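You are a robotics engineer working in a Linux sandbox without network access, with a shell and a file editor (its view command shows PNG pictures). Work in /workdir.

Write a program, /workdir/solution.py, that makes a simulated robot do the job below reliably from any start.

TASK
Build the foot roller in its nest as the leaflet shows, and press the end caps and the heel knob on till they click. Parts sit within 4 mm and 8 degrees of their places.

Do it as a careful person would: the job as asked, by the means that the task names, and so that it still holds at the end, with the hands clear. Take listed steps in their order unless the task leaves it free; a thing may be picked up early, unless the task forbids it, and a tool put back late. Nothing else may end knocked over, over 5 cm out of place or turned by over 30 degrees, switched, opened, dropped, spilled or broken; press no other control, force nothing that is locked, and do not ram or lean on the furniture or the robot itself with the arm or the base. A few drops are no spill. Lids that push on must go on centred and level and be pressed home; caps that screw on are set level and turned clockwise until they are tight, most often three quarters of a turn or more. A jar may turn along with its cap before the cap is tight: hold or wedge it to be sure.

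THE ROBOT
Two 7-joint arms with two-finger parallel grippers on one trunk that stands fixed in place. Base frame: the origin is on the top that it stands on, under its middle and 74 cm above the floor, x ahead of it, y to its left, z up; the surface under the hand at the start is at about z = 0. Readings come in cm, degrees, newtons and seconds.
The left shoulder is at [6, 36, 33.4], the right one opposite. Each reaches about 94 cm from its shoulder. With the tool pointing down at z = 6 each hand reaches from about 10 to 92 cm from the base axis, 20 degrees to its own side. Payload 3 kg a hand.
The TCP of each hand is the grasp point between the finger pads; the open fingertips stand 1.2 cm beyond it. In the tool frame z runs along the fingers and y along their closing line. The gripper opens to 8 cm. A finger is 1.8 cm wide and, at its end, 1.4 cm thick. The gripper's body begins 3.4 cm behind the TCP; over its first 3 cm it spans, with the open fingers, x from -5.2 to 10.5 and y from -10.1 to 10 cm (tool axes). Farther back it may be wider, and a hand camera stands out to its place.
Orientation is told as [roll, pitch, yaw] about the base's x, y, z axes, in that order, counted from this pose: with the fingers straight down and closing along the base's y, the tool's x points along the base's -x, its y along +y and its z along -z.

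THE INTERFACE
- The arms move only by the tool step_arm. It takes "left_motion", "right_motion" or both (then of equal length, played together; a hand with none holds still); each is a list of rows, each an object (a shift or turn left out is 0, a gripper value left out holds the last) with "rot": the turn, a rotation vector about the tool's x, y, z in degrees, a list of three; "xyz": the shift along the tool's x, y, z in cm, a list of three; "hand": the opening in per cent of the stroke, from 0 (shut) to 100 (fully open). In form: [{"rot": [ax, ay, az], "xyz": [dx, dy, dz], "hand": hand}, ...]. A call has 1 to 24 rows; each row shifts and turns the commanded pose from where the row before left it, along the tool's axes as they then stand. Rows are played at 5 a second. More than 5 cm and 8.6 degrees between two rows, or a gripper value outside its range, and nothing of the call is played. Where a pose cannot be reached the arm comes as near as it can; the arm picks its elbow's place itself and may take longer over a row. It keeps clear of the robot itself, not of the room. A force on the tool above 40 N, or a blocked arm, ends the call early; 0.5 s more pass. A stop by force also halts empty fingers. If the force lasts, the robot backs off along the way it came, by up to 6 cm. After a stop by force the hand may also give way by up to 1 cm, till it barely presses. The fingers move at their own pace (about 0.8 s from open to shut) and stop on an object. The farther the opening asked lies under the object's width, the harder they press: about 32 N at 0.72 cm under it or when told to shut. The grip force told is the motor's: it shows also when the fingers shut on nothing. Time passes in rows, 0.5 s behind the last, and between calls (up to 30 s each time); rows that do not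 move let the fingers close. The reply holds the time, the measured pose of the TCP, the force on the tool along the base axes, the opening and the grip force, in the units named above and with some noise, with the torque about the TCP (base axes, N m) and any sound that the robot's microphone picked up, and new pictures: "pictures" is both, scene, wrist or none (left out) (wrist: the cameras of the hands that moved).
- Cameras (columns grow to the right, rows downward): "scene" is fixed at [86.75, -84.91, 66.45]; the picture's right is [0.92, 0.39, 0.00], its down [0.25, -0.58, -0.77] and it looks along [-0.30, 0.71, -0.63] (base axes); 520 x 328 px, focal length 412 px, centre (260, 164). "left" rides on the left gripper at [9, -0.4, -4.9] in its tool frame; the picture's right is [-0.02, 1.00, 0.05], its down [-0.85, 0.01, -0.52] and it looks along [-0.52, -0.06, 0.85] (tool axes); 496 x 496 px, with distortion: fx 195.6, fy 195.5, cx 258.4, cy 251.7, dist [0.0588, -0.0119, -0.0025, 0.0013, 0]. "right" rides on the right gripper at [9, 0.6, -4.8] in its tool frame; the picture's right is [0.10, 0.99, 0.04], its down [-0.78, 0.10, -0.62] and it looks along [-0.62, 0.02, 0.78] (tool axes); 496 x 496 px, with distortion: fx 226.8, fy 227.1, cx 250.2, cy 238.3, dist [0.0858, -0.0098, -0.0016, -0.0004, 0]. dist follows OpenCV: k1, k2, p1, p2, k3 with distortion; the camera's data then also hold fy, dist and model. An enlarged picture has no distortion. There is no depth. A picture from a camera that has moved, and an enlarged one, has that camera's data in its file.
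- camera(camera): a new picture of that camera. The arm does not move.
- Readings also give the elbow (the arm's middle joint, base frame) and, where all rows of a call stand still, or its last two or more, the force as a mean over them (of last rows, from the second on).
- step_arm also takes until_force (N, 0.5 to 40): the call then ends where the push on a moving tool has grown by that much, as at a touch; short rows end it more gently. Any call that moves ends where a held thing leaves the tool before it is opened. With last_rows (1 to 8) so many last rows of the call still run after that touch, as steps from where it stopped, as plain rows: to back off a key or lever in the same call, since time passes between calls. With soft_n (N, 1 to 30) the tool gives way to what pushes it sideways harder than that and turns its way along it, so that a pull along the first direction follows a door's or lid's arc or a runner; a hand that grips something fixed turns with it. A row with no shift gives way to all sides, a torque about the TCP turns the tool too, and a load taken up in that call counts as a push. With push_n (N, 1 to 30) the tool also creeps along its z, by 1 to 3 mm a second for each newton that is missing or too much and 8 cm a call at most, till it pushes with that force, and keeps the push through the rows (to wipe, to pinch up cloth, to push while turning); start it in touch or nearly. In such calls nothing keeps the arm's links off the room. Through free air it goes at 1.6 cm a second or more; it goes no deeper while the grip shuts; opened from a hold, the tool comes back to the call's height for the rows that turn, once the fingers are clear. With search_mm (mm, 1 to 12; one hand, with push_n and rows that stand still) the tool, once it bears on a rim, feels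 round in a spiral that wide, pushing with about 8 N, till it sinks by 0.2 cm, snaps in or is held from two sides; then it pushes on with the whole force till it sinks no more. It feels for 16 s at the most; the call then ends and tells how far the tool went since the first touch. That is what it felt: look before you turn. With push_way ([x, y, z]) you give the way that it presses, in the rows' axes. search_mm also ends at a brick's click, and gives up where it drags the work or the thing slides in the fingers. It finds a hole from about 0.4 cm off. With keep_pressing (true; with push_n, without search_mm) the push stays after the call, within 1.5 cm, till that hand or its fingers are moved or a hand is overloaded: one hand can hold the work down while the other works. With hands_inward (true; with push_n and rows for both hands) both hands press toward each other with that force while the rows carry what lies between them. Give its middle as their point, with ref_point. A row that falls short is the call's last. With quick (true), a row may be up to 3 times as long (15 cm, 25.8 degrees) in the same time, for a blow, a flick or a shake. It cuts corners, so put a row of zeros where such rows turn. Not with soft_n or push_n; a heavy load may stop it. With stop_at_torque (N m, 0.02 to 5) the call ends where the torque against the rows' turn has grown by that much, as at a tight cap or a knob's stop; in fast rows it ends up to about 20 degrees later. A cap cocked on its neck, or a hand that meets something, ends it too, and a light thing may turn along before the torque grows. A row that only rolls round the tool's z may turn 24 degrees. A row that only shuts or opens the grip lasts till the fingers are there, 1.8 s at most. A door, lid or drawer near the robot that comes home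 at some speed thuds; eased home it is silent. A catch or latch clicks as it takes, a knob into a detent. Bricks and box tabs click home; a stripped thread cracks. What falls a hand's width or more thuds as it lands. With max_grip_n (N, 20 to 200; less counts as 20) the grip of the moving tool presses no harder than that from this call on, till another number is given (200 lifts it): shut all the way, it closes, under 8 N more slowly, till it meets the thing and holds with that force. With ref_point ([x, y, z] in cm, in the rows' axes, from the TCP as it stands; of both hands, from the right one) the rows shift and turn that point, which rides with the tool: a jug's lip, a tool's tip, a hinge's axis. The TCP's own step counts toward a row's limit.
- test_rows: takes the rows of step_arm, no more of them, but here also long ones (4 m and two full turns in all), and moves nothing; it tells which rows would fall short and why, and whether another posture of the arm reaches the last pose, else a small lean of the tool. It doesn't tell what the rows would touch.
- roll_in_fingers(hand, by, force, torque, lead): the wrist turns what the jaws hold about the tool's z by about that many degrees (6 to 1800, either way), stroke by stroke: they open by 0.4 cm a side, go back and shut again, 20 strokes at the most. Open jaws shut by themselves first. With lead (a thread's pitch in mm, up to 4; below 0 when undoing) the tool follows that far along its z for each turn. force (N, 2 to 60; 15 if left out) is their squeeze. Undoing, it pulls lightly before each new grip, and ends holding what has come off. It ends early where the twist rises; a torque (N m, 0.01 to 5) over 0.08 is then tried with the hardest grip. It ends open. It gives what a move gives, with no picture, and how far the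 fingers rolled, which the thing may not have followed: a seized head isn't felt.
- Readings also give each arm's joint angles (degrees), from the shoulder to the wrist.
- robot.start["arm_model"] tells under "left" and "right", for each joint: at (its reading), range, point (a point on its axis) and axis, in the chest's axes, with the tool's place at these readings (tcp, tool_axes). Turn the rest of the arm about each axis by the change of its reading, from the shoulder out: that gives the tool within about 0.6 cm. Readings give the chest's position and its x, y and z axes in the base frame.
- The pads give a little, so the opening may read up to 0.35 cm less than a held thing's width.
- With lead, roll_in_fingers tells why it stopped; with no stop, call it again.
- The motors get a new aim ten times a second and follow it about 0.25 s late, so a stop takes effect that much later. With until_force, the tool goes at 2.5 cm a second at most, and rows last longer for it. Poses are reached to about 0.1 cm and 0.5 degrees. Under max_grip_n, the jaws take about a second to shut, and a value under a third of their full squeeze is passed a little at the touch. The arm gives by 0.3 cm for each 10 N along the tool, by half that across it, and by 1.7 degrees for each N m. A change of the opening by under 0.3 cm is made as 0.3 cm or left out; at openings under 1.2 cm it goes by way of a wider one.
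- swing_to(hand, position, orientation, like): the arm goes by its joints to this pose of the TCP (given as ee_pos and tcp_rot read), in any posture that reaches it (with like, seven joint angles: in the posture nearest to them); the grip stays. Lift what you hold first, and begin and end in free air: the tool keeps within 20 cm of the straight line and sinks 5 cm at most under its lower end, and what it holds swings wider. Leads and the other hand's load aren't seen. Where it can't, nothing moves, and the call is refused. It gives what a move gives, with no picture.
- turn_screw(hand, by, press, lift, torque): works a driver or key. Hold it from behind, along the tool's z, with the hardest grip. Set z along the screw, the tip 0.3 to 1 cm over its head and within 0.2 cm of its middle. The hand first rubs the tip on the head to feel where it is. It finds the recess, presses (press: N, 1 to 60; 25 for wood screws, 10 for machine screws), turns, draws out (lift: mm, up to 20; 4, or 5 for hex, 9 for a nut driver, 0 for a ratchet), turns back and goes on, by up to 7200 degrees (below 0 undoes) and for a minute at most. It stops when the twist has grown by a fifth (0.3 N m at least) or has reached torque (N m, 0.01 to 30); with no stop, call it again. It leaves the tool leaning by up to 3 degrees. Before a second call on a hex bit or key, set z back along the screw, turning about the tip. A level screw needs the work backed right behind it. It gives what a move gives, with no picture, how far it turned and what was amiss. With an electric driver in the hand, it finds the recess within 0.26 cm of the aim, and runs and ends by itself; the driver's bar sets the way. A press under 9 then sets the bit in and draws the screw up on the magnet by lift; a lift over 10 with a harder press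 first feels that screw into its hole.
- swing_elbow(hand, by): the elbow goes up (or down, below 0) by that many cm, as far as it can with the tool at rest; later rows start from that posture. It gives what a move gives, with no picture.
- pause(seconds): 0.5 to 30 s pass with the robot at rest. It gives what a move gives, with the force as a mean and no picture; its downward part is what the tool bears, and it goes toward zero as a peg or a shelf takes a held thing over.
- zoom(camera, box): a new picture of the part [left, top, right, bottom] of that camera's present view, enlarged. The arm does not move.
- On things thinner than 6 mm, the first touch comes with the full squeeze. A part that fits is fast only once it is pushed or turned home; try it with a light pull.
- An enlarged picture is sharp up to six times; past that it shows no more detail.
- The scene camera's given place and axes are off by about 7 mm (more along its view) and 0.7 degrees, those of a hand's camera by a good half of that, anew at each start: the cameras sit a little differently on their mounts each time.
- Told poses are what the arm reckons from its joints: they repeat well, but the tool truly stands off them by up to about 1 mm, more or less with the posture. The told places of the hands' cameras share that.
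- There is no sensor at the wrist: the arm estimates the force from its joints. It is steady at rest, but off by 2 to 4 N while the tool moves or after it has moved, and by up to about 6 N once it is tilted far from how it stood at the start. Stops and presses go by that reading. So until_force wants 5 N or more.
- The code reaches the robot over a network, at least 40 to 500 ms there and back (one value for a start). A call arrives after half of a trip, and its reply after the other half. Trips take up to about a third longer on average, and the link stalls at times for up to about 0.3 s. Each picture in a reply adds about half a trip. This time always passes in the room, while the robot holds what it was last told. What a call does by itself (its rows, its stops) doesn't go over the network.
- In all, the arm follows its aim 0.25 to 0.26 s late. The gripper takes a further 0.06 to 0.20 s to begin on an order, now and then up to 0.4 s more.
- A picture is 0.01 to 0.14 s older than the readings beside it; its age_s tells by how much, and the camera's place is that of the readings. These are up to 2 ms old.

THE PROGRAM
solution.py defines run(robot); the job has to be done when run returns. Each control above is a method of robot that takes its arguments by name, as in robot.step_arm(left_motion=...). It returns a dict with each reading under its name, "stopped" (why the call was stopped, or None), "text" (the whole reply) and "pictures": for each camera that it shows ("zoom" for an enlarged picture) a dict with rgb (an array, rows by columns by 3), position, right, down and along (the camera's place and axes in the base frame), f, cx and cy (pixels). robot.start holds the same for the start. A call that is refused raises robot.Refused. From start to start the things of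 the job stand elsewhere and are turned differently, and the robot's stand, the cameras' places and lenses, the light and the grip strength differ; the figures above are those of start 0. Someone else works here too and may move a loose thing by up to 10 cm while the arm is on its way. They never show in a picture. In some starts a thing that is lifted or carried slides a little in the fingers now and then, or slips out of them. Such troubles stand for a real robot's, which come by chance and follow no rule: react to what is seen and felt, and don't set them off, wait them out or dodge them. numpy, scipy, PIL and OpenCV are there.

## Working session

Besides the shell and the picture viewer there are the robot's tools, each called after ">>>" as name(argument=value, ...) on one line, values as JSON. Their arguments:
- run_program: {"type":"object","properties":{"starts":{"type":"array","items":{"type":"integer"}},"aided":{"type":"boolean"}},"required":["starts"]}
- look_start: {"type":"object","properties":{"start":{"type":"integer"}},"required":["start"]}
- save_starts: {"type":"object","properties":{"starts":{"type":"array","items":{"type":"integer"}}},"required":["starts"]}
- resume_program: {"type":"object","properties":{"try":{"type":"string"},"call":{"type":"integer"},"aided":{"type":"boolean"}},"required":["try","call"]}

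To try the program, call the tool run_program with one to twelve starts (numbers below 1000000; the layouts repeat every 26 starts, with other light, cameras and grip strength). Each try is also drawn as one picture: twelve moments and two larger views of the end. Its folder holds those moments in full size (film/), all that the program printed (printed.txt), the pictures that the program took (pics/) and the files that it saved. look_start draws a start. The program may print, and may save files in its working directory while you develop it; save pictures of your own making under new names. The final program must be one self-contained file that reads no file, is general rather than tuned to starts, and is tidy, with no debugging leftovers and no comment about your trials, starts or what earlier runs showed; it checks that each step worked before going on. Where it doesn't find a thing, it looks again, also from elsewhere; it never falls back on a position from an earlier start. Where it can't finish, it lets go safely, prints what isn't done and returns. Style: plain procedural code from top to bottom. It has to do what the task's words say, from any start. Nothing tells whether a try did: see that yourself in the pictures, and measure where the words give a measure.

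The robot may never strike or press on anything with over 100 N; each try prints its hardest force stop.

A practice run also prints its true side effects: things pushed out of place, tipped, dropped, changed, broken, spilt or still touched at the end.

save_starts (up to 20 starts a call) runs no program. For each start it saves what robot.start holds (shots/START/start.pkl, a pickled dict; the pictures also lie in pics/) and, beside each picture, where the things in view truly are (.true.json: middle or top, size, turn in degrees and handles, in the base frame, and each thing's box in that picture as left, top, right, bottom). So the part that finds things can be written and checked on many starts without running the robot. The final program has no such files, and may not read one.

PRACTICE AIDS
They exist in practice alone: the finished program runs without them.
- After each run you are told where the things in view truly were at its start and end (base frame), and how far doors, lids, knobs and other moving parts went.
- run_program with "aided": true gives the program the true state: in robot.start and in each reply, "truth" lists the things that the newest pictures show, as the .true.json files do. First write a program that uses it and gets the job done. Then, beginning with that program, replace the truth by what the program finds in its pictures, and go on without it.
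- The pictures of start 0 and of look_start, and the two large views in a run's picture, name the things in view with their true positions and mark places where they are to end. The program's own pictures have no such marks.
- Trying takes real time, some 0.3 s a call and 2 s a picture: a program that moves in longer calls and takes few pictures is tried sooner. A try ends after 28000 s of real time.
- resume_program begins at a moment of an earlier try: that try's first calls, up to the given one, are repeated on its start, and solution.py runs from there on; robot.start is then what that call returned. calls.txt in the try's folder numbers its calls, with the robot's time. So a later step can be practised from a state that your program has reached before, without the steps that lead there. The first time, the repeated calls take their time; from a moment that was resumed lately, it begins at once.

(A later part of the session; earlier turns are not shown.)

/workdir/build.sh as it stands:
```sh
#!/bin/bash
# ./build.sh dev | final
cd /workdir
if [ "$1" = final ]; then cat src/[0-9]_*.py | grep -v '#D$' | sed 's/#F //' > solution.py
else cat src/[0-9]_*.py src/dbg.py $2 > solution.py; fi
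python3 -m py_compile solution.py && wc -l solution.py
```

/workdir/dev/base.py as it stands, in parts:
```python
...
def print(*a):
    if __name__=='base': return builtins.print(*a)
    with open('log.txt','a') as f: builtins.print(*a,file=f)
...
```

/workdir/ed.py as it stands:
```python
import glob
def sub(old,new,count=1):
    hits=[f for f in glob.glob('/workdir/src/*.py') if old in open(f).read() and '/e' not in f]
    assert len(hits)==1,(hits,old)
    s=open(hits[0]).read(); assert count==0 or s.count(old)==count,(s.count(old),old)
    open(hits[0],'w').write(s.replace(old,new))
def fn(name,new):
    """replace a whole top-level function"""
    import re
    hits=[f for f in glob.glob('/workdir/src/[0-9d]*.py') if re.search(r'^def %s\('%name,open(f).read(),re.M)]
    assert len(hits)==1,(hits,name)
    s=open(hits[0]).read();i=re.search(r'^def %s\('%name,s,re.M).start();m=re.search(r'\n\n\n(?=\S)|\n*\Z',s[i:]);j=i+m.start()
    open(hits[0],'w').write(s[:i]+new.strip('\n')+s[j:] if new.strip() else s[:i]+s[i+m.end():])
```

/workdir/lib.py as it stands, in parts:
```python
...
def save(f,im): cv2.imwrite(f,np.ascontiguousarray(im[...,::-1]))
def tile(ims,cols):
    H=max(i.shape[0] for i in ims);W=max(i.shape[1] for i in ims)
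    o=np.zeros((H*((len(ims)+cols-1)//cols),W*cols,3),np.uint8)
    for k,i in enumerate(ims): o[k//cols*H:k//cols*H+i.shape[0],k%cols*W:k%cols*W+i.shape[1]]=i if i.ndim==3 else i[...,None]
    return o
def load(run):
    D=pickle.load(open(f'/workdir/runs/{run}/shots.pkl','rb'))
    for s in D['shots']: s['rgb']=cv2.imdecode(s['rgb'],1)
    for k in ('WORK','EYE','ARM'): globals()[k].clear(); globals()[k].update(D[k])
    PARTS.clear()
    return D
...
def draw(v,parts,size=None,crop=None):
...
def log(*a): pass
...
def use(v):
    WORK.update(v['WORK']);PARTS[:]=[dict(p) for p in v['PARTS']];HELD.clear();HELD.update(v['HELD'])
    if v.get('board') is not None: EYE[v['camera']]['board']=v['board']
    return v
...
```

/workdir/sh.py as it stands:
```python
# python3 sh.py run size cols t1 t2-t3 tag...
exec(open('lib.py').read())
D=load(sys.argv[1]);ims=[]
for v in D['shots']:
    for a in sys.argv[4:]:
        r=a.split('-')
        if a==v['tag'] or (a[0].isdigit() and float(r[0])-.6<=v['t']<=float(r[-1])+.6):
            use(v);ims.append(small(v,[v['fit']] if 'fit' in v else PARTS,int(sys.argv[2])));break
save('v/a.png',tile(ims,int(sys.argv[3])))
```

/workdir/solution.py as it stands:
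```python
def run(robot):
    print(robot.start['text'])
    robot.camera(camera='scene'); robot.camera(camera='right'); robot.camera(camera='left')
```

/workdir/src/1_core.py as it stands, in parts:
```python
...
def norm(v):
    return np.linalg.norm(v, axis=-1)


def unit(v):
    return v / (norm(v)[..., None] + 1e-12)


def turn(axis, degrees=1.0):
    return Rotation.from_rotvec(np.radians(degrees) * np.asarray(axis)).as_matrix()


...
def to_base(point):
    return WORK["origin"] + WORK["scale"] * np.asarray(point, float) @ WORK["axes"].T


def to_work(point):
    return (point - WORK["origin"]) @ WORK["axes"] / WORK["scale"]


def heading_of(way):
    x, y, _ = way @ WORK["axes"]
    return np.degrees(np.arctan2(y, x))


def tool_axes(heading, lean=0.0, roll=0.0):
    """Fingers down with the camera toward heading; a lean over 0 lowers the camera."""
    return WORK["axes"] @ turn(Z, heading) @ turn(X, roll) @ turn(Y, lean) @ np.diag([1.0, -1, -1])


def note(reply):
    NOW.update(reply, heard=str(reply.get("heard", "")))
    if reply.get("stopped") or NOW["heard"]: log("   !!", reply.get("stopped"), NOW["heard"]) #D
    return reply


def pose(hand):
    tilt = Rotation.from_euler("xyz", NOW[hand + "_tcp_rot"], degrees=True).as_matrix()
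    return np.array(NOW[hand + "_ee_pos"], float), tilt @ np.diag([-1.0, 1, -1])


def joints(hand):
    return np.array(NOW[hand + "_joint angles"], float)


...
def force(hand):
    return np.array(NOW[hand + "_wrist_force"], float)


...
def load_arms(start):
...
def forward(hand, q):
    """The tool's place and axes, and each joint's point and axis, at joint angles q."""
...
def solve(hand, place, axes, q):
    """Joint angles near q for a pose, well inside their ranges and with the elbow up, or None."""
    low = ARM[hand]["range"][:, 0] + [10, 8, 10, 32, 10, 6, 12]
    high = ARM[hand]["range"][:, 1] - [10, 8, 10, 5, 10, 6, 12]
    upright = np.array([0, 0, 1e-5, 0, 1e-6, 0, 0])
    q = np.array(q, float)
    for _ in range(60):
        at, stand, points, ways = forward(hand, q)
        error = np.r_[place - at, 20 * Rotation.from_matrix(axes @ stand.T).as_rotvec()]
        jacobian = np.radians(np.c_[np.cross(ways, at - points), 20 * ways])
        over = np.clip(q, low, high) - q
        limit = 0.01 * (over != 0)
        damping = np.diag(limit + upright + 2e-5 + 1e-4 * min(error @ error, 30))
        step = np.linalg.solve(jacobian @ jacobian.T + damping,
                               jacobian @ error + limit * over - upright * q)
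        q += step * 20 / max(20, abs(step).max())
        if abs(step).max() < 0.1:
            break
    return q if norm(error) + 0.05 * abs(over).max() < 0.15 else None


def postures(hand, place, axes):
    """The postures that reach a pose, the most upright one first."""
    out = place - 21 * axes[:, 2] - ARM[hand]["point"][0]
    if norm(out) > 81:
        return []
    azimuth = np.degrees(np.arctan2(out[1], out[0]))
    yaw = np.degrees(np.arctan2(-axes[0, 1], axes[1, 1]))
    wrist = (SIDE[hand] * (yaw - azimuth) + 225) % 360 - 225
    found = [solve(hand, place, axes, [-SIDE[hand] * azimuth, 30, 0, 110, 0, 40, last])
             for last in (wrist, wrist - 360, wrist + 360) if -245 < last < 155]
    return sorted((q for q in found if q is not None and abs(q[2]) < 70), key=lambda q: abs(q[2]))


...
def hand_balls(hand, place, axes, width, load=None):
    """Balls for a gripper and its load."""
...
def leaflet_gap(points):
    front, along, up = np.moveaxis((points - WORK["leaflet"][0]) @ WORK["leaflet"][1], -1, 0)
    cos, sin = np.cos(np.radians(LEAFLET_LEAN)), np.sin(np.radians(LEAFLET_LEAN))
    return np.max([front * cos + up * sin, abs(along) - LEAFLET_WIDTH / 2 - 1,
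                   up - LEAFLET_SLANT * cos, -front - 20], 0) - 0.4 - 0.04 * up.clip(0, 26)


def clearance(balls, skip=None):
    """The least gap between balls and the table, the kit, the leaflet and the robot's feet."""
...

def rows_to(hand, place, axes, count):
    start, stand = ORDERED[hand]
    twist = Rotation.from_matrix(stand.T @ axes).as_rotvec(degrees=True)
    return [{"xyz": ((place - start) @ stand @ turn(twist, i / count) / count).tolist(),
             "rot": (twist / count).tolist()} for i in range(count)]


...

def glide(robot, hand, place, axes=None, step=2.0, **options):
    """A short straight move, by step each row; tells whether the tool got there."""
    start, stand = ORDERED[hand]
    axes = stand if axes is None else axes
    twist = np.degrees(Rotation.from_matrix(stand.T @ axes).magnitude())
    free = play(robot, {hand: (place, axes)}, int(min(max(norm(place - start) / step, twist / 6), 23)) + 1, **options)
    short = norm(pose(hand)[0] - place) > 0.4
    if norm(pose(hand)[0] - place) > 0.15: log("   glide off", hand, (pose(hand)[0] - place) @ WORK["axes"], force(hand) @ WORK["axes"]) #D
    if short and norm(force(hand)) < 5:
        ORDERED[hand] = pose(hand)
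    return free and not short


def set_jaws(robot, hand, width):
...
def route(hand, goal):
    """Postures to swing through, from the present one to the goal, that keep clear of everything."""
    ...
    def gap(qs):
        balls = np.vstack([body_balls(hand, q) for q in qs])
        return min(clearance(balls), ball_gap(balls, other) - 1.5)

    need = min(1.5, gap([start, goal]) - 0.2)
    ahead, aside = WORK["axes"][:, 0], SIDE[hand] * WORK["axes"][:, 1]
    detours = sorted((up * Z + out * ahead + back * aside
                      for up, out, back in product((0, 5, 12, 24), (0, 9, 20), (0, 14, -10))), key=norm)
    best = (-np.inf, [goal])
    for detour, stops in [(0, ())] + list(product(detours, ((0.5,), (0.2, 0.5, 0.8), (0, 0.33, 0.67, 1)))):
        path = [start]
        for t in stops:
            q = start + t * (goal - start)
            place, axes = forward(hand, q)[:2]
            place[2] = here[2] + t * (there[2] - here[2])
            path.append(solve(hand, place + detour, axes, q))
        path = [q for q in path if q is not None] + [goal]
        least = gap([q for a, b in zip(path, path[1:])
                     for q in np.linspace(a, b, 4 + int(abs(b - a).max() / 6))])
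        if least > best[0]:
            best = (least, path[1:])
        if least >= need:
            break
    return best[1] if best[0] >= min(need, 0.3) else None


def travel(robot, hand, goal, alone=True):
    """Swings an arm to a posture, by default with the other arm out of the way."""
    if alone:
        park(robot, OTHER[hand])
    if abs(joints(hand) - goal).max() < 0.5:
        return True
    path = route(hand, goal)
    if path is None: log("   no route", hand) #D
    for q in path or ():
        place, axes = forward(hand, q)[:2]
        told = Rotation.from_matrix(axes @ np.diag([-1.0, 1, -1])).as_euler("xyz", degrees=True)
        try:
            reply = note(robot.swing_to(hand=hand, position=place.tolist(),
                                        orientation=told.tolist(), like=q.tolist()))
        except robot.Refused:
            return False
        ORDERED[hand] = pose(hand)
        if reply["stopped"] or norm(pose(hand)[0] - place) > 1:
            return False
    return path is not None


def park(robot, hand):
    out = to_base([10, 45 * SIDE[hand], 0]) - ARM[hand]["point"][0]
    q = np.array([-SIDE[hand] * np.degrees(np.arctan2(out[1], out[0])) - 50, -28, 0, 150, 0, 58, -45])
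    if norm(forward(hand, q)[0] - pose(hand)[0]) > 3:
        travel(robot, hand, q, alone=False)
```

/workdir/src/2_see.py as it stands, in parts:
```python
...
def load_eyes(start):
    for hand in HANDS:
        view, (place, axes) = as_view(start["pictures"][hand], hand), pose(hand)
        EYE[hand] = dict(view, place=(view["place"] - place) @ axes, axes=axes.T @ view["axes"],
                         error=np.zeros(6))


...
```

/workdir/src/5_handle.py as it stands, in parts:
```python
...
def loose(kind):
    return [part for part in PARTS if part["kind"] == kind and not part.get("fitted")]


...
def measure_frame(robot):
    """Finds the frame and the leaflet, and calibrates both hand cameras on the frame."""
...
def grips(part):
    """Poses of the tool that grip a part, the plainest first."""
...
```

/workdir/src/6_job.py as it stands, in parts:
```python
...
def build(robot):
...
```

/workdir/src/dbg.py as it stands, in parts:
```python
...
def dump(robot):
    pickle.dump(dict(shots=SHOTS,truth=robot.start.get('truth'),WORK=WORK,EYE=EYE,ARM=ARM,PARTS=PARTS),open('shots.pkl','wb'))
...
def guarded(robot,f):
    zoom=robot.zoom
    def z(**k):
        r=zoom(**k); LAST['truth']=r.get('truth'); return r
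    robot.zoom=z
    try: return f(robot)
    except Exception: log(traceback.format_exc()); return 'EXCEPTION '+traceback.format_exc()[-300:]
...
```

```bash
cd /workdir
cat > t.py <<'E'
exec(open('lib.py').read())
D=load('016_start1');print(ARM['left']['range'].T)
v=[v for v in D['shots'] if v['tag']=='survey'][-1];use(v)
print(to_work(WORK['leaflet'][0]),heading_of(WORK['leaflet'][1][:,0]))
p=[p for p in loose('axle') if to_work(p['centre'])[0]<-10][0]
for place,axes in grips(p):
    b=hand_balls('left',place,axes,2.6);g=[clearance(x[None],p) for x in b];i=np.argmin(g)
    print(axes[:,2]@WORK['axes'],round(g[i],2),(b[i,:3]-place)@axes,'leaf',(leaflet_gap(b[:,:3])-b[:,3]).min().round(2),[q.round() for q in postures('left',place,axes)])
print(forward('right',np.array([27.9,35.3,-21.6,116.6,45.7,75.0,11.6]))[0])
save('v/a.png',tile([draw(v,PARTS),cv2.imread('runs/016_start1/film/11_678s.png')[...,::-1]],2))
E
rm v/a.png; python3 t.py
```

```text
[[-164.  -99. -164.    6. -164.  -33. -209.]
 [ 164.   99.  164.  174.  164.  179.  119.]]
[-26.68  -1.16  -0.33] 3.7595138846618084
[ 0.    0.17 -0.98] -0.2 [ 1.5  9.8 -3.9] leaf -0.2 [array([  35.,   43.,   19.,  108.,  -28.,   43., -197.]), array([112.,  77., -68., 103.,  72.,  69., 107.])]
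[ 0.    0.17 -0.98] -0.2 [-1.5 -9.8 -3.9] leaf -0.2 [array([ 54.,  40.,  -1., 109.,  -8.,  39., -30.])]
[ 0.01  0.5  -0.87] -0.75 [-1.5 -9.8 -3.9] leaf -0.75 [array([ 58.,  49.,  -2.,  91., -16.,  66., -23.])]
[ 0.21  0.17 -0.96] -1.68 [ 1.5  9.8 -3.9] leaf -1.68 [array([  57.,   39.,   -3.,  113.,  -26.,   32., -192.])]
[-0.2   0.18 -0.96] -0.08 [-0.65  2.45  0.9 ] leaf 1.7 [array([ 50.,  43.,   1., 102.,   3.,  50., -42.])]
[-0.17  0.5  -0.85] -0.24 [-0.65  2.45  0.9 ] leaf 0.97 [array([ 55.,  53.,  -1.,  84.,  -7.,  75., -34.])]
[-0.2   0.18 -0.96] -0.08 [ 0.65 -2.45  0.9 ] leaf 1.7 [array([  13.,   55.,   43.,  100.,  -38.,   59., -197.]), array([100.,  68., -59.,  98.,  62.,  73., 107.])]
[ 0.21  0.17 -0.96] -1.68 [-1.5 -9.8 -3.9] leaf -1.68 [array([ 57.,  39.,  -3., 113., -26.,  32., -12.])]
[ 0.19  0.5  -0.85] -2.05 [-1.5 -9.8 -3.9] leaf -2.05 [array([ 61.,  47.,  -3.,  96., -26.,  61., -10.])]
[ 0.4   0.17 -0.9 ] -3.15 [-0.   8.2 -8.5] leaf -3.15 [array([  60.,   38.,   -5.,  115.,  -47.,   31., -169.])]
[-0.4   0.18 -0.9 ] -0.4 [-0.65  2.45  0.9 ] leaf 3.85 [array([ 48.,  47.,   1.,  93.,  11.,  63., -50.])]
[-0.35  0.5  -0.79] -1.19 [ 0.   8.2 -8.5] leaf 2.96 [array([ 52.,  58.,   0.,  73.,  -1.,  86., -43.])]
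[-0.4   0.18 -0.9 ] -0.4 [ 0.65 -2.45  0.9 ] leaf 3.85 [array([ 89.,  65., -52.,  89.,  56.,  82., 107.]), array([   2.,   73.,   60.,   90.,  -48.,   77., -197.])]
[ 0.4   0.17 -0.9 ] -3.15 [-0.  -8.2 -8.5] leaf -3.15 [array([ 60.,  38.,  -5., 115., -47.,  31.,  11.])]
[ 0.36  0.5  -0.79] -3.45 [ 0.  -8.2 -8.5] leaf -3.45 [array([ 64.,  46.,  -3.,  99., -37.,  59.,   4.])]
[ 50.94 -21.     5.86]
```

View /workdir/v/a.png

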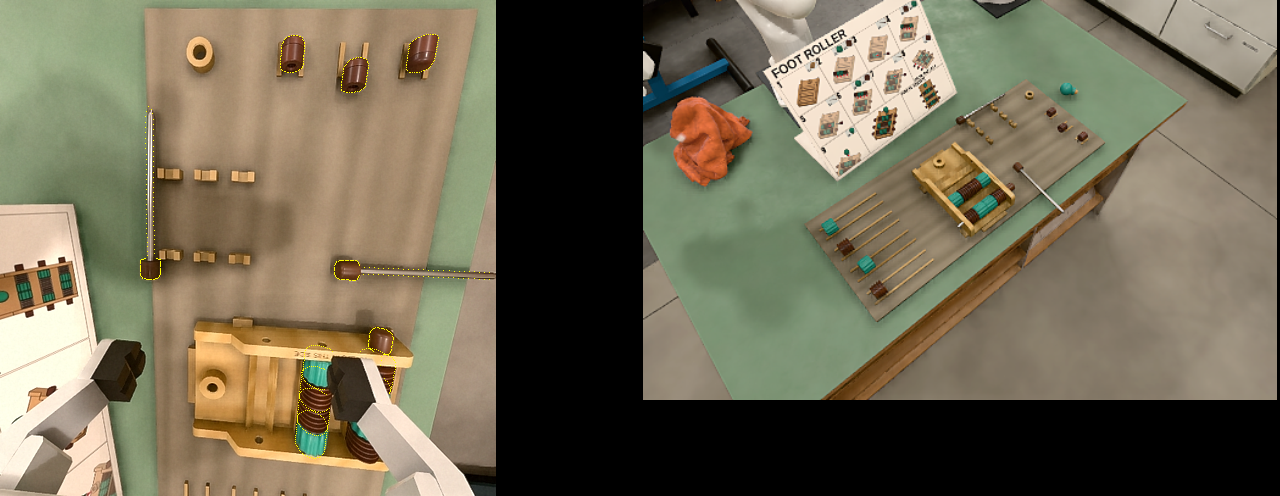

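```bash
cd /workdir && cat > t.py <<'E'
exec(open('lib.py').read())
D=load('016_start4');v=[v for v in D['shots'] if v['t']<635][-1];use(v)
def parkq(hand):
    out = to_base([10, 45 * SIDE[hand], 0]) - ARM[hand]["point"][0]
    return np.array([-SIDE[hand] * np.degrees(np.arctan2(out[1], out[0])) - 50, -28, 0, 150, 0, 58, -45])
for h in HANDS: NOW[h+'_joint angles']=parkq(h);NOW[h+'_grip_width']=4
for g in ([75.0, 52.0, -20.0, 81.0, 20.0, 50.0, 107.0],[76.0, 53.0, -21.0, 81.0, 22.0, 50.0, 107.0]):
    path=[parkq('right')]+route('right',np.array(g))
    for a,b in zip(path,path[1:]):
        P=np.array([forward('right',q)[0] for q in np.linspace(a,b,30)]);d=norm(np.cross(P-P[0],unit(P[-1]-P[0])))
        print(a,b,P[-1],d.max(),norm(P-np.linspace(P[0],P[-1],30)).max(),P[:,2].min())
E
python3 t.py
python3 - <<'E'
from ed import *
sub('''def rows_to(hand, place, axes, count):
    start, stand = ORDERED[hand]
    twist = Rotation.from_matrix(stand.T @ axes).as_rotvec(degrees=True)
    return [{"xyz": ((place - start) @ stand @ turn(twist, i / count) / count).tolist(),
             "rot": (twist / count).tolist()} for i in range(count)]
''','''def twist(stand, axes):
    return Rotation.from_matrix(stand.T @ axes).as_rotvec(degrees=True)


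def rows_along(hand, poses):
    return [{"xyz": ((place - start) @ stand).tolist(), "rot": twist(stand, axes).tolist()}
            for (start, stand), (place, axes) in zip([ORDERED[hand]] + poses, poses)]


def line_to(hand, place, axes, count):
    start, stand = ORDERED[hand]
    return [(start + t * (place - start), stand @ turn(twist(stand, axes), t)) for t in np.arange(1, count + 1) / count]
''')
fn('play','''
def play(robot, ways, **options):
    """Moves one hand or both through their poses, one pose a row; tells whether nothing stopped them."""
    rows = {hand + "_motion": rows_along(hand, way) for hand, way in ways.items()}
    stopped = note(robot.step_arm(**rows, **options))["stopped"]
    ORDERED.update({hand: pose(hand) if stopped else way[-1] for hand, way in ways.items()})
    return not stopped
''')
fn('glide','''
def glide(robot, hand, place, axes=None, step=2.0, **options):
    """A short straight move, by step each row; tells whether the tool got there."""
    start, stand = ORDERED[hand]
    axes = stand if axes is None else axes
    count = int(min(max(norm(place - start) / step, norm(twist(stand, axes)) / 6), 23)) + 1
    free = play(robot, {hand: line_to(hand, place, axes, count)}, **options)
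    short = norm(pose(hand)[0] - place) > 0.4
    if free and norm(pose(hand)[0] - place) > 0.25: log("   glide off", hand, (pose(hand)[0] - place) @ WORK["axes"], force(hand) @ WORK["axes"]) #D
    if short and norm(force(hand)) < 5:
        ORDERED[hand] = pose(hand)
    return free and not short
''')
fn('travel','''
def travel(robot, hand, goal, alone=True):
    """Leads the tool to where a posture has it, by default with the other arm out of the way."""
    if alone and not park(robot, OTHER[hand]):
        return False
    path = route(hand, goal)
    if path is None:
        log("   no route", hand) #D
        return False
    poses = [forward(hand, q)[:2] for a, b in zip(path, path[1:]) for q in np.linspace(a, b, 2 + int(abs(b - a).max()))]
    way, step = [ORDERED[hand]], 2.0 if hand in HELD else 3.5
    for place, axes in poses:
        ease = min(1.0, 0.25 * len(way), 0.3 + norm(place - poses[-1][0]) / 10 + norm(twist(axes, poses[-1][1])) / 30)
        if max(norm(place - way[-1][0]) / step, norm(twist(way[-1][1], axes)) / 6) > ease:
            way.append((place, axes))
    way = way[1:] + poses[-1:]
    for part in (way[i:i + 24] for i in range(0, len(way), 24)):
        tried = robot.test_rows(**{hand + "_motion": rows_along(hand, part)})
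        if hand + " hand would fall short" in tried:
            log("   would fall short", hand, joints(hand), goal.round(), tried[hand + " hand would fall short"]) #D
            return False
        if not play(robot, {hand: part}):
            return False
    if abs(joints(hand) - goal).max() > 12 or norm(pose(hand)[0] - poses[-1][0]) > 0.2: log("   posture", hand, goal.round(), joints(hand).round(), pose(hand)[0] - poses[-1][0]) #D
    return True
''')
sub('''best = (least, path[1:])''','''best = (least, path)''')
sub('''best = (-np.inf, [goal])''','''best = (-np.inf, None)''')
sub('''    if norm(forward(hand, q)[0] - pose(hand)[0]) > 3:
        travel(robot, hand, q, alone=False)''','''    return norm(forward(hand, q)[0] - pose(hand)[0]) < 3 or travel(robot, hand, q, alone=False)''')
E
cat > src/e8.py <<'E'
def run(robot):
    note(robot.start); load_arms(robot.start); load_eyes(robot.start)
    def go(robot):
        measure_frame(robot)
        for hand,p,hs in (('left',[-9,13,12],[90,150,-170,-150,-130,-110,-90,-70,-50]),('left',[-9,13,12],[90,0,-30,-50,-70,-90]),('right',[3,35,12],[-90,-30,30,60,90,110]),('left',[-9,43,8],[0,-60,60,120,180]),('right',[-9,43,8],[-90,0,180])):
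            for h in hs:
                qs=postures(hand,to_base(p),tool_axes(h,10))
                if not qs: log('none',hand,h); continue
                q=min(qs,key=lambda q:abs(q-joints(hand)).max())
                ok=travel(robot,hand,q); log(hand,p,h,ok,q.round(),joints(hand).round())
        park(robot,'right')
    print(guarded(robot,go)); dump(robot)
E
./build.sh dev src/e8.py
```

```text
[-53.62 -28.     0.   150.     0.    58.   -45.  ] [ 75.  52. -20.  81.  20.  50. 107.] [42.84 26.68  7.74] 30.99396878406168 32.26273044379767 7.73664657340915
[-53.62 -28.     0.   150.     0.    58.   -45.  ] [ 76.  53. -21.  81.  22.  50. 107.] [42.38 26.64  6.79] 31.085797101148717 32.33820094124671 6.790255205417907
1465 solution.py
```

>>> run_program(starts=[4,1], aided=true)

```text
start 4: the program ran to its end; ended at 227 s after 120 calls; force stops 1, the hardest at 52 N; side effects: none; picture: runs/018_start4/film.png
truly, at the start (base frame, cm): ribbed brown roller middle [60.6, -28.8, 2.2], turned -148.0 degrees; fluted teal roller middle [54.7, -32.5, 2.2], turned -148.0 degrees; fluted teal roller middle [66.4, -25.2, 2.2], turned 35.0 degrees; ribbed brown roller middle [66.8, -39.0, 2.2], turned 32.0 degrees; roller axle middle [36.7, 5.5, 1.7], turned -148.0 degrees; fluted teal roller middle [78.8, -31.5, 2.2], turned -148.0 degrees; ribbed brown roller middle [69.5, -30.3, 2.2], turned 32.0 degrees; ribbed brown roller middle [75.4, -26.6, 2.2], turned 32.0 degrees; fluted teal roller middle [72.3, -21.5, 2.2], turned 32.0 degrees; roller axle middle [33.3, 3.4, 1.7], turned -148.0 degrees; ribbed brown roller middle [64.0, -34.4, 2.2], turned 28.0 degrees; fluted teal roller middle [60.4, -41.8, 2.2], turned 28.0 degrees;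 fluted teal roller middle [57.7, -37.6, 2.2], turned 32.0 degrees; ribbed brown roller middle [72.9, -35.2, 2.2], turned -148.0 degrees; roller axle middle [29.9, 1.3, 1.7], turned -148.0 degrees; axle end cap middle [42.4, 26.6, 1.5], turned 32.0 degrees
truly, at the end (base frame, cm): ribbed brown roller middle [60.6, -28.8, 2.2], turned -148.0 degrees; fluted teal roller middle [54.7, -32.5, 2.2], turned -148.0 degrees; fluted teal roller middle [66.4, -25.2, 2.2], turned 35.0 degrees; ribbed brown roller middle [66.8, -39.0, 2.2], turned 32.0 degrees; roller axle middle [36.7, 5.5, 1.7], turned -148.0 degrees; fluted teal roller middle [78.8, -31.5, 2.2], turned -148.0 degrees; ribbed brown roller middle [69.5, -30.3, 2.2], turned 32.0 degrees; ribbed brown roller middle [75.4, -26.6, 2.2], turned 32.0 degrees; fluted teal roller middle [72.3, -21.5, 2.2], turned 32.0 degrees; roller axle middle [33.3, 3.4, 1.7], turned -148.0 degrees; ribbed brown roller middle [64.0, -34.4, 2.2], turned 28.0 degrees; fluted teal roller middle [60.4, -41.8, 2.2], turned 28.0 degrees; fluted teal roller middle [57.7, -37.6, 2.2], turned 32.0 degrees; ribbed brown roller middle [72.9, -35.2, 2.2], turned -148.0 degrees; roller axle middle [29.9, 1.3, 1.7], turned -148.0 degrees; axle end cap middle [42.4, 26.6, 1.5], turned 32.0 degrees
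None

start 1: the program ran to its end; ended at 247 s after 138 calls; force stops 0; side effects: none; picture: runs/018_start1/film.png
truly, at the start (base frame, cm): ribbed brown roller middle [67.9, -53.5, 2.0], turned 1.0 degrees; fluted teal roller middle [67.9, -47.9, 2.0], turned 0.0 degrees; fluted teal roller middle [61.5, -52.4, 2.0], turned 5.0 degrees; ribbed brown roller middle [67.7, -42.3, 2.0], turned 1.0 degrees; roller axle middle [52.0, -3.5, 1.5], turned -179.0 degrees; fluted teal roller middle [55.0, -48.2, 2.0], turned -179.0 degrees; ribbed brown roller middle [54.9, -39.6, 2.0], turned 168.0 degrees; ribbed brown roller middle [55.1, -53.8, 2.0], turned -179.0 degrees; fluted teal roller middle [61.3, -48.1, 2.0], turned 1.0 degrees; roller axle middle [48.3, -3.6, 1.5], turned -179.0 degrees; ribbed brown roller middle [48.4, -48.3, 2.0], turned -179.0 degrees; fluted teal roller middle [48.5, -53.9, 2.0], turned -179.0 degrees; fluted teal roller middle [61.2, -42.5, 2.0], turned 1.0 degrees; ribbed brown roller middle [48.1, -42.7, 2.0], turned 1.0 degrees; roller axle middle [42.4, -2.9, 1.0], turned 165.0 degrees; axle end cap middle [66.7, 10.8, 1.3], turned -179.0 degrees
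truly, at the end (base frame, cm): ribbed brown roller middle [67.9, -53.5, 2.0], turned 1.0 degrees; fluted teal roller middle [67.9, -47.9, 2.0], turned 0.0 degrees; fluted teal roller middle [61.5, -52.4, 2.0], turned 5.0 degrees; ribbed brown roller middle [67.7, -42.3, 2.0], turned 1.0 degrees; roller axle middle [52.0, -3.5, 1.5], turned -179.0 degrees; fluted teal roller middle [55.0, -48.2, 2.0], turned -179.0 degrees; ribbed brown roller middle [54.9, -39.6, 2.0], turned 168.0 degrees; ribbed brown roller middle [55.1, -53.8, 2.0], turned -179.0 degrees; fluted teal roller middle [61.3, -48.1, 2.0], turned 1.0 degrees; roller axle middle [48.3, -3.6, 1.5], turned -179.0 degrees; ribbed brown roller middle [48.4, -48.3, 2.0], turned -179.0 degrees; fluted teal roller middle [48.5, -53.9, 2.0], turned -179.0 degrees; fluted teal roller middle [61.2, -42.5, 2.0], turned 1.0 degrees; ribbed brown roller middle [48.1, -42.7, 2.0], turned 1.0 degrees; roller axle middle [42.4, -2.9, 1.0], turned 165.0 degrees; axle end cap middle [66.7, 10.8, 1.3], turned -179.0 degrees
EXCEPTION              ~~~~~~~~~~~~~~^^^^^^^^^^^^^^^^^^^
           ~~~~~~~~~~~~^^
Refused: row 20 steps farther than a row can; nothing moved
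```

```bash
cd /workdir; cut -c1-330 runs/018_start4/log.txt | grep -v 'posture.*\[.*0\.0' | head -60; grep -c posture runs/018_start*/log.txt
```

```text
  74.0 frame 0.97 12 [56.07 -7.57  0.36] 32.11 102.74 [-0.58  0.02  0.78 -0.33  0.15 -0.14] [ 0.04 -0.16 -0.32 -0.34  0.49  0.18]
 100.1 left [-9, 13, 12] 90 True [ 46.  12.   1. 142.   6.  16. -17.] [ 18.  14.  26. 142. -12.  16.  -3.]
 103.6 left [-9, 13, 12] 150 True [ 48.  13.  -1. 139. -19.  23.  66.] [ 40.  13.   6. 139. -23.  23.  69.]
 106.5 left [-9, 13, 12] -170 True [ 49.  14.  -1. 135. -18.  33. 106.] [ 46.  14.   2. 134. -20.  33. 107.]
 108.9 left [-9, 13, 12] -150 True [ 92.  20. -42. 133.   7.  36. 107.] [ 63.  15. -14. 133.  -9.  36. 119.]
 111.5 left [-9, 13, 12] -130 True [113.  36. -64. 129.  35.  47. 107.] [100.  25. -50. 130.  18.  42. 119.]
 125.7 left [-9, 13, 12] -110 True [  23.   18.   24.  128.  -18.   45. -197.] [  38.   17.    9.  128.  -11.   44. -201.]
 128.0 left [-9, 13, 12] -90 True [  48.   17.   -0.  128.   -2.   45. -189.] [  38.   17.    8.  128.   -6.   45. -186.]
 130.3 left [-9, 13, 12] -70 True [  46.   17.    0.  128.    2.   45. -173.] [  41.   17.    5.  128.    0.   45. -172.]
 132.7 left [-9, 13, 12] -50 True [  45.   17.    1.  128.    6.   44. -157.] [  42.   17.    4.  128.    5.   44. -156.]
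 139.9 left [-9, 13, 12] 90 True [ 46.  12.   1. 142.   6.  16. -17.] [ 63.  13. -14. 141.  16.  16. -24.]
 144.5 left [-9, 13, 12] 0 True [  44.   15.    1.  133.   16.   36. -117.] [  44.   15.    1.  133.   17.   35. -117.]
 147.2 left [-9, 13, 12] -30 True [  44.   16.    1.  130.   11.   41. -141.] [  41.   16.    4.  130.    9.   41. -140.]
 149.5 left [-9, 13, 12] -50 True [  45.   17.    1.  128.    6.   44. -157.] [  41.   17.    4.  129.    5.   43. -156.]
 151.8 left [-9, 13, 12] -70 True [  46.   17.    0.  128.    2.   45. -173.] [  40.   17.    6.  128.   -0.   45. -172.]
 154.1 left [-9, 13, 12] -90 True [  48.   17.   -0.  128.   -2.   45. -189.] [  39.   17.    8.  128.   -6.   45. -186.]
 172.2 right [3, 35, 12] -90 True [ 58.  37.   2.  97.  12.  42. -71.] [ 22.  48.  44.  96. -32.  46. -46.]
 175.8 right [3, 35, 12] -30 True [  58.   42.    1.   87.    9.   57. -128.] [  21.   57.   52.   85.  -38.   64. -104.]
 179.3 right [3, 35, 12] 30 True [  61.   45.   -0.   81.   -0.   65. -181.] [  24.   62.   56.   78.  -48.   77. -158.]
 182.0 right [3, 35, 12] 60 True [  44.   47.   24.   82.  -25.   66. -197.] [  23.   62.   59.   80.  -56.   78. -184.]
 186.2    !! stopped in row 16 (right hand): the force on the tool passed its limit at 52 N (the readings are from after the stop); the commanded pose is now the measured one 
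 186.2 right [3, 35, 12] 90 False [ 95.  51. -41.  86.  26.  60. 107.] [ 34.  62.  45.  83. -44.  76. -99.]
 196.8 right [3, 35, 12] 110 True [ 66.  40.  -4.  91.  -9.  52. 107.] [ 56.  41.   9.  90. -20.  54. 113.]
 196.8 none left 0
 196.8 none left -60
 196.8 none left 60
 196.8 none left 120
 196.8 none left 180
 204.5 right [-9, 43, 8] -90 True [ 70.  34.   2. 112.  14.  29. -62.] [ 28.  47.  46. 110. -42.  36. -26.]
 209.0 right [-9, 43, 8] 0 True [  71.   38.    1.  100.    7.   50. -146.] [  24.   60.   58.   96.  -48.   64. -114.]
 218.5 right [-9, 43, 8] 180 True [ 75.  33.  -2. 113. -12.  27.  52.] [ 48.  37.  26. 111. -41.  34.  71.]
runs/018_start1/log.txt:28
runs/018_start4/log.txt:25
```

```bash
cd /workdir && grep inspect runs/016_start1/log.txt | grep -v '\[0. 0. 0.\]' | cut -c1-150; grep inspect runs/016_start4/log.txt | grep -v '\[0. 0. 0.\]' | grep axle | cut -c1-150; grep 'posture' runs/018_start4/log.txt | grep -e '-28\. ' | cut -c1-150 | head -5;  grep -h 'fall short' runs/018_start*/log.txt | cut -c1-400 | head -3
python3 - <<'E'
from ed import *
fn('travel','''
def travel(robot, hand, goal, alone=True):
    """Leads the tool to where a posture has it, by default with the other arm out of the way.

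    The elbow sags on a long way, so it is raised again after each stretch.
    """
    path = route(hand, goal) if not alone or park(robot, OTHER[hand]) else None
    if path is None:
        log("   no route", hand) #D
        return False
    fine = np.vstack([np.linspace(a, b, 30) for a, b in zip(path, path[1:])])
    poses, step = [forward(hand, q)[:2] for q in fine], 1.8 if hand in HELD else 2.8
    rows = np.cumsum([0] + [max(norm(b[0] - a[0]) / step, norm(twist(a[1], b[1])) / 5, 1e-6) for a, b in zip(poses, poses[1:])])
    even = np.linspace(0, 1, int(rows[-1]) + 3)[1:]
    way = np.array([np.interp(even - 0.09 * np.sin(2 * np.pi * even), rows / rows[-1], q) for q in fine.T]).T
    for stretch in np.array_split(way, len(way) // 20 + 1):
        poses = [forward(hand, q)[:2] for q in stretch]
        tried = robot.test_rows(**{hand + "_motion": rows_along(hand, poses)})
        if hand + " hand would fall short" in tried: log("   would fall short", hand, joints(hand), stretch[-1].round(), tried[hand + " hand would fall short"]) #D
        if hand + " hand would fall short" in tried or not play(robot, {hand: poses}):
            return False
        if abs(joints(hand)[2]) > abs(stretch[-1, 2]) + 8:
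            was, t0 = joints(hand), NOW["t"] #D
            note(robot.swing_elbow(hand=hand, by=20))
            if abs(was[2]) > 25 or abs(joints(hand) - stretch[-1]).max() > 10: log("   elbow", hand, stretch[-1].round(), was.round(), joints(hand).round(), NOW["t"] - t0, pose(hand)[0] - poses[-1][0]) #D
    if abs(joints(hand) - goal).max() > 15 or norm(pose(hand)[0] - poses[-1][0]) > 0.2: log("   posture", hand, goal.round(), joints(hand).round(), pose(hand)[0] - poses[-1][0], force(hand)) #D
    return True
''')
sub('''[10, 8, 10, 32, 10, 6, 12]''','''[10, 8, 10, 32, 10, 6, 5]''')
sub('''[10, 8, 10, 5, 10, 6, 12]''','''[10, 8, 10, 8, 10, 6, 5]''')
sub('''abs(q[2]) < 70)''','''abs(q[2]) < 30 and abs(q[4]) < 85)''')
E
./build.sh dev src/e8.py
```

```text
 112.2    inspect brown 0.92 [-0.06  0.01  0.02] [-0.  -0.   0.4] guess err [ 0.11 -0.05  0.06  0.6  90.  ] 3.23
 145.0    inspect teal 0.85 [ 0.03  0.   -0.03] [ 0.  -0.   0.3] guess err [ 0.14  0.05  0.03 11.51 88.  ] 3.23
 177.8    inspect teal 0.86 [ 0.02  0.01 -0.02] [0.1 0.1 1.5] guess err [-0.04  0.02  0.09  0.2  90.  ] 3.23
 209.8    inspect brown 0.89 [ 0.02  0.02 -0.  ] [0.  0.  0.6] guess err [-0.    0.04  0.09 -8.5  90.  ] 3.2
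 242.7    inspect axle 0.62 [-0.08  0.01  0.13] [-0.1 -0.1 -0.8] guess err [-0.11 -0.04 -0.59 23.08 94.  ] 1.94
 244.2    inspect axle 0.58 [-0.12 -0.01  0.15] [-0.1  0.1 -0.5] guess err [-0.08 -0.01 -0.59 23.08 94.  ] 1.94
 281.8    inspect axle 0.63 [0.05 0.01 0.11] [0.5 0.2 2.3] guess err [-0.21 -0.01 -0.94 35.2  97.  ] 1.94
 317.5    inspect axle 0.75 [ 0.12  0.02 -0.05] [ 0.1 -0.2  0.3] guess err [ 0.01  0.02 -0.14 -1.78 90.  ] 1.94
 319.1    inspect axle 0.65 [ 0.04 -0.    0.03] [-0.  -0.1 -0.2] guess err [ 0.04 -0.01 -0.13 -1.88 90.  ] 1.94
 358.8    inspect teal 0.82 [-0.29  0.03  0.2 ] [ 0.1 -0.   2.1] guess err [ 0.14 -0.02 -0.15 13.3  87.  ] 3.23
 392.4    inspect brown 0.91 [-0.14  0.02  0.07] [-0.   0.  -0.1] guess err [ 0.13 -0.03  0.03  0.6  90.  ] 3.23
 425.4    inspect brown 0.89 [-0.09  0.02  0.02] [0.  0.  0.6] guess err [ 0.08  0.05  0.06 -4.4  90.  ] 3.2
 457.6    inspect teal 0.86 [-0.01  0.01  0.02] [0.  0.  0.2] guess err [ 0.04 -0.01  0.1   1.4  90.  ] 3.2
 243.3    inspect axle 0.81 [ 0.12  0.01 -0.03] [0.1 0.1 0.8] guess err [-0.04 -0.06 -0.04  0.88 90.  ] 2.07
 245.0    inspect axle 0.8 [0.1  0.01 0.03] [ 0.  -0.1  0.2] guess err [-0.03 -0.04 -0.1   0.45 90.  ] 2.07
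 426.8    inspect axle 0.82 [0.1  0.01 0.03] [-0.  -0.1 -0.1] guess err [ 0.03  0.14 -0.07  1.96 90.  ] 2.07
 428.5    inspect axle 0.74 [-0.14  0.02  0.18] [-0.1  0.  -0.3] guess err [-0.03  0.03 -0.02  1.34 90.  ] 2.07
 612.9    inspect axle 0.91 [ 0.18 -0.02 -0.1 ] [ 0.1 -0.   0.3] guess err [-0.04  0.07 -0.01  3.78 91.  ] 2.07
 614.5    inspect axle 0.73 [-0.06 -0.01  0.09] [-0.  -0.  -0.1] guess err [ 0.04  0.05 -0.06  0.32 90.  ] 2.07
   3.9    posture right [-54. -28.   0. 150.   0.  58. -45.] [-27. -31. -26. 150. -15.  60. -33.] [ 0.03 -0.04  0.  ]
  94.6    posture right [-54. -28.   0. 150.   0.  58. -45.] [-70. -29.  16. 150.   9.  59. -52.] [0.02 0.02 0.02]
 163.8    posture left [-52. -28.   0. 150.   0.  58. -45.] [-23. -31. -28. 150. -16.  60. -32.] [-0.1   0.07 -0.14]
 227.1    posture right [-54. -28.   0. 150.   0.  58. -45.] [-29. -32. -23. 150. -14.  60. -34.] [-0.07  0.22  0.52]
1467 solution.py
```

>>> run_program(starts=[4], aided=true)

```text
start 4: the program ran to its end; ended at 313 s after 184 calls; force stops 0; side effects: none; picture: runs/019_start4/film.png
truly, at the start (base frame, cm): ribbed brown roller middle [60.6, -28.8, 2.2], turned -148.0 degrees; fluted teal roller middle [54.7, -32.5, 2.2], turned -148.0 degrees; fluted teal roller middle [66.4, -25.2, 2.2], turned 35.0 degrees; ribbed brown roller middle [66.8, -39.0, 2.2], turned 32.0 degrees; roller axle middle [36.7, 5.5, 1.7], turned -148.0 degrees; fluted teal roller middle [78.8, -31.5, 2.2], turned -148.0 degrees; ribbed brown roller middle [69.5, -30.3, 2.2], turned 32.0 degrees; ribbed brown roller middle [75.4, -26.6, 2.2], turned 32.0 degrees; fluted teal roller middle [72.3, -21.5, 2.2], turned 32.0 degrees; roller axle middle [33.3, 3.4, 1.7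], turned -148.0 degrees; ribbed brown roller middle [64.0, -34.4, 2.2], turned 28.0 degrees; fluted teal roller middle [60.4, -41.8, 2.2], turned 28.0 degrees; fluted teal roller middle [57.7, -37.6, 2.2], turned 32.0 degrees; ribbed brown roller middle [72.9, -35.2, 2.2], turned -148.0 degrees; roller axle middle [29.9, 1.3, 1.7], turned -148.0 degrees; axle end cap middle [42.4, 26.6, 1.5], turned 32.0 degrees
truly, at the end (base frame, cm): ribbed brown roller middle [60.6, -28.8, 2.2], turned -148.0 degrees; fluted teal roller middle [54.7, -32.5, 2.2], turned -148.0 degrees; fluted teal roller middle [66.4, -25.2, 2.2], turned 35.0 degrees; ribbed brown roller middle [66.8, -39.0, 2.2], turned 32.0 degrees; roller axle middle [36.7, 5.5, 1.7], turned -148.0 degrees; fluted teal roller middle [78.8, -31.5, 2.2], turned -148.0 degrees; ribbed brown roller middle [69.5, -30.3, 2.2], turned 32.0 degrees; ribbed brown roller middle [75.4, -26.6, 2.2], turned 32.0 degrees; fluted teal roller middle [72.3, -21.5, 2.2], turned 32.0 degrees; roller axle middle [33.3, 3.4, 1.7], turned -148.0 degrees; ribbed brown roller middle [64.0, -34.4, 2.2], turned 28.0 degrees; fluted teal roller middle [60.4, -41.8, 2.2], turned 28.0 degrees; fluted teal roller middle [57.7, -37.6, 2.2], turned 32.0 degrees; ribbed brown roller middle [72.9, -35.2, 2.2], turned -148.0 degrees; roller axle middle [29.9, 1.3, 1.7], turned -148.0 degrees; axle end cap middle [42.4, 26.6, 1.5], turned 32.0 degrees
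None
```

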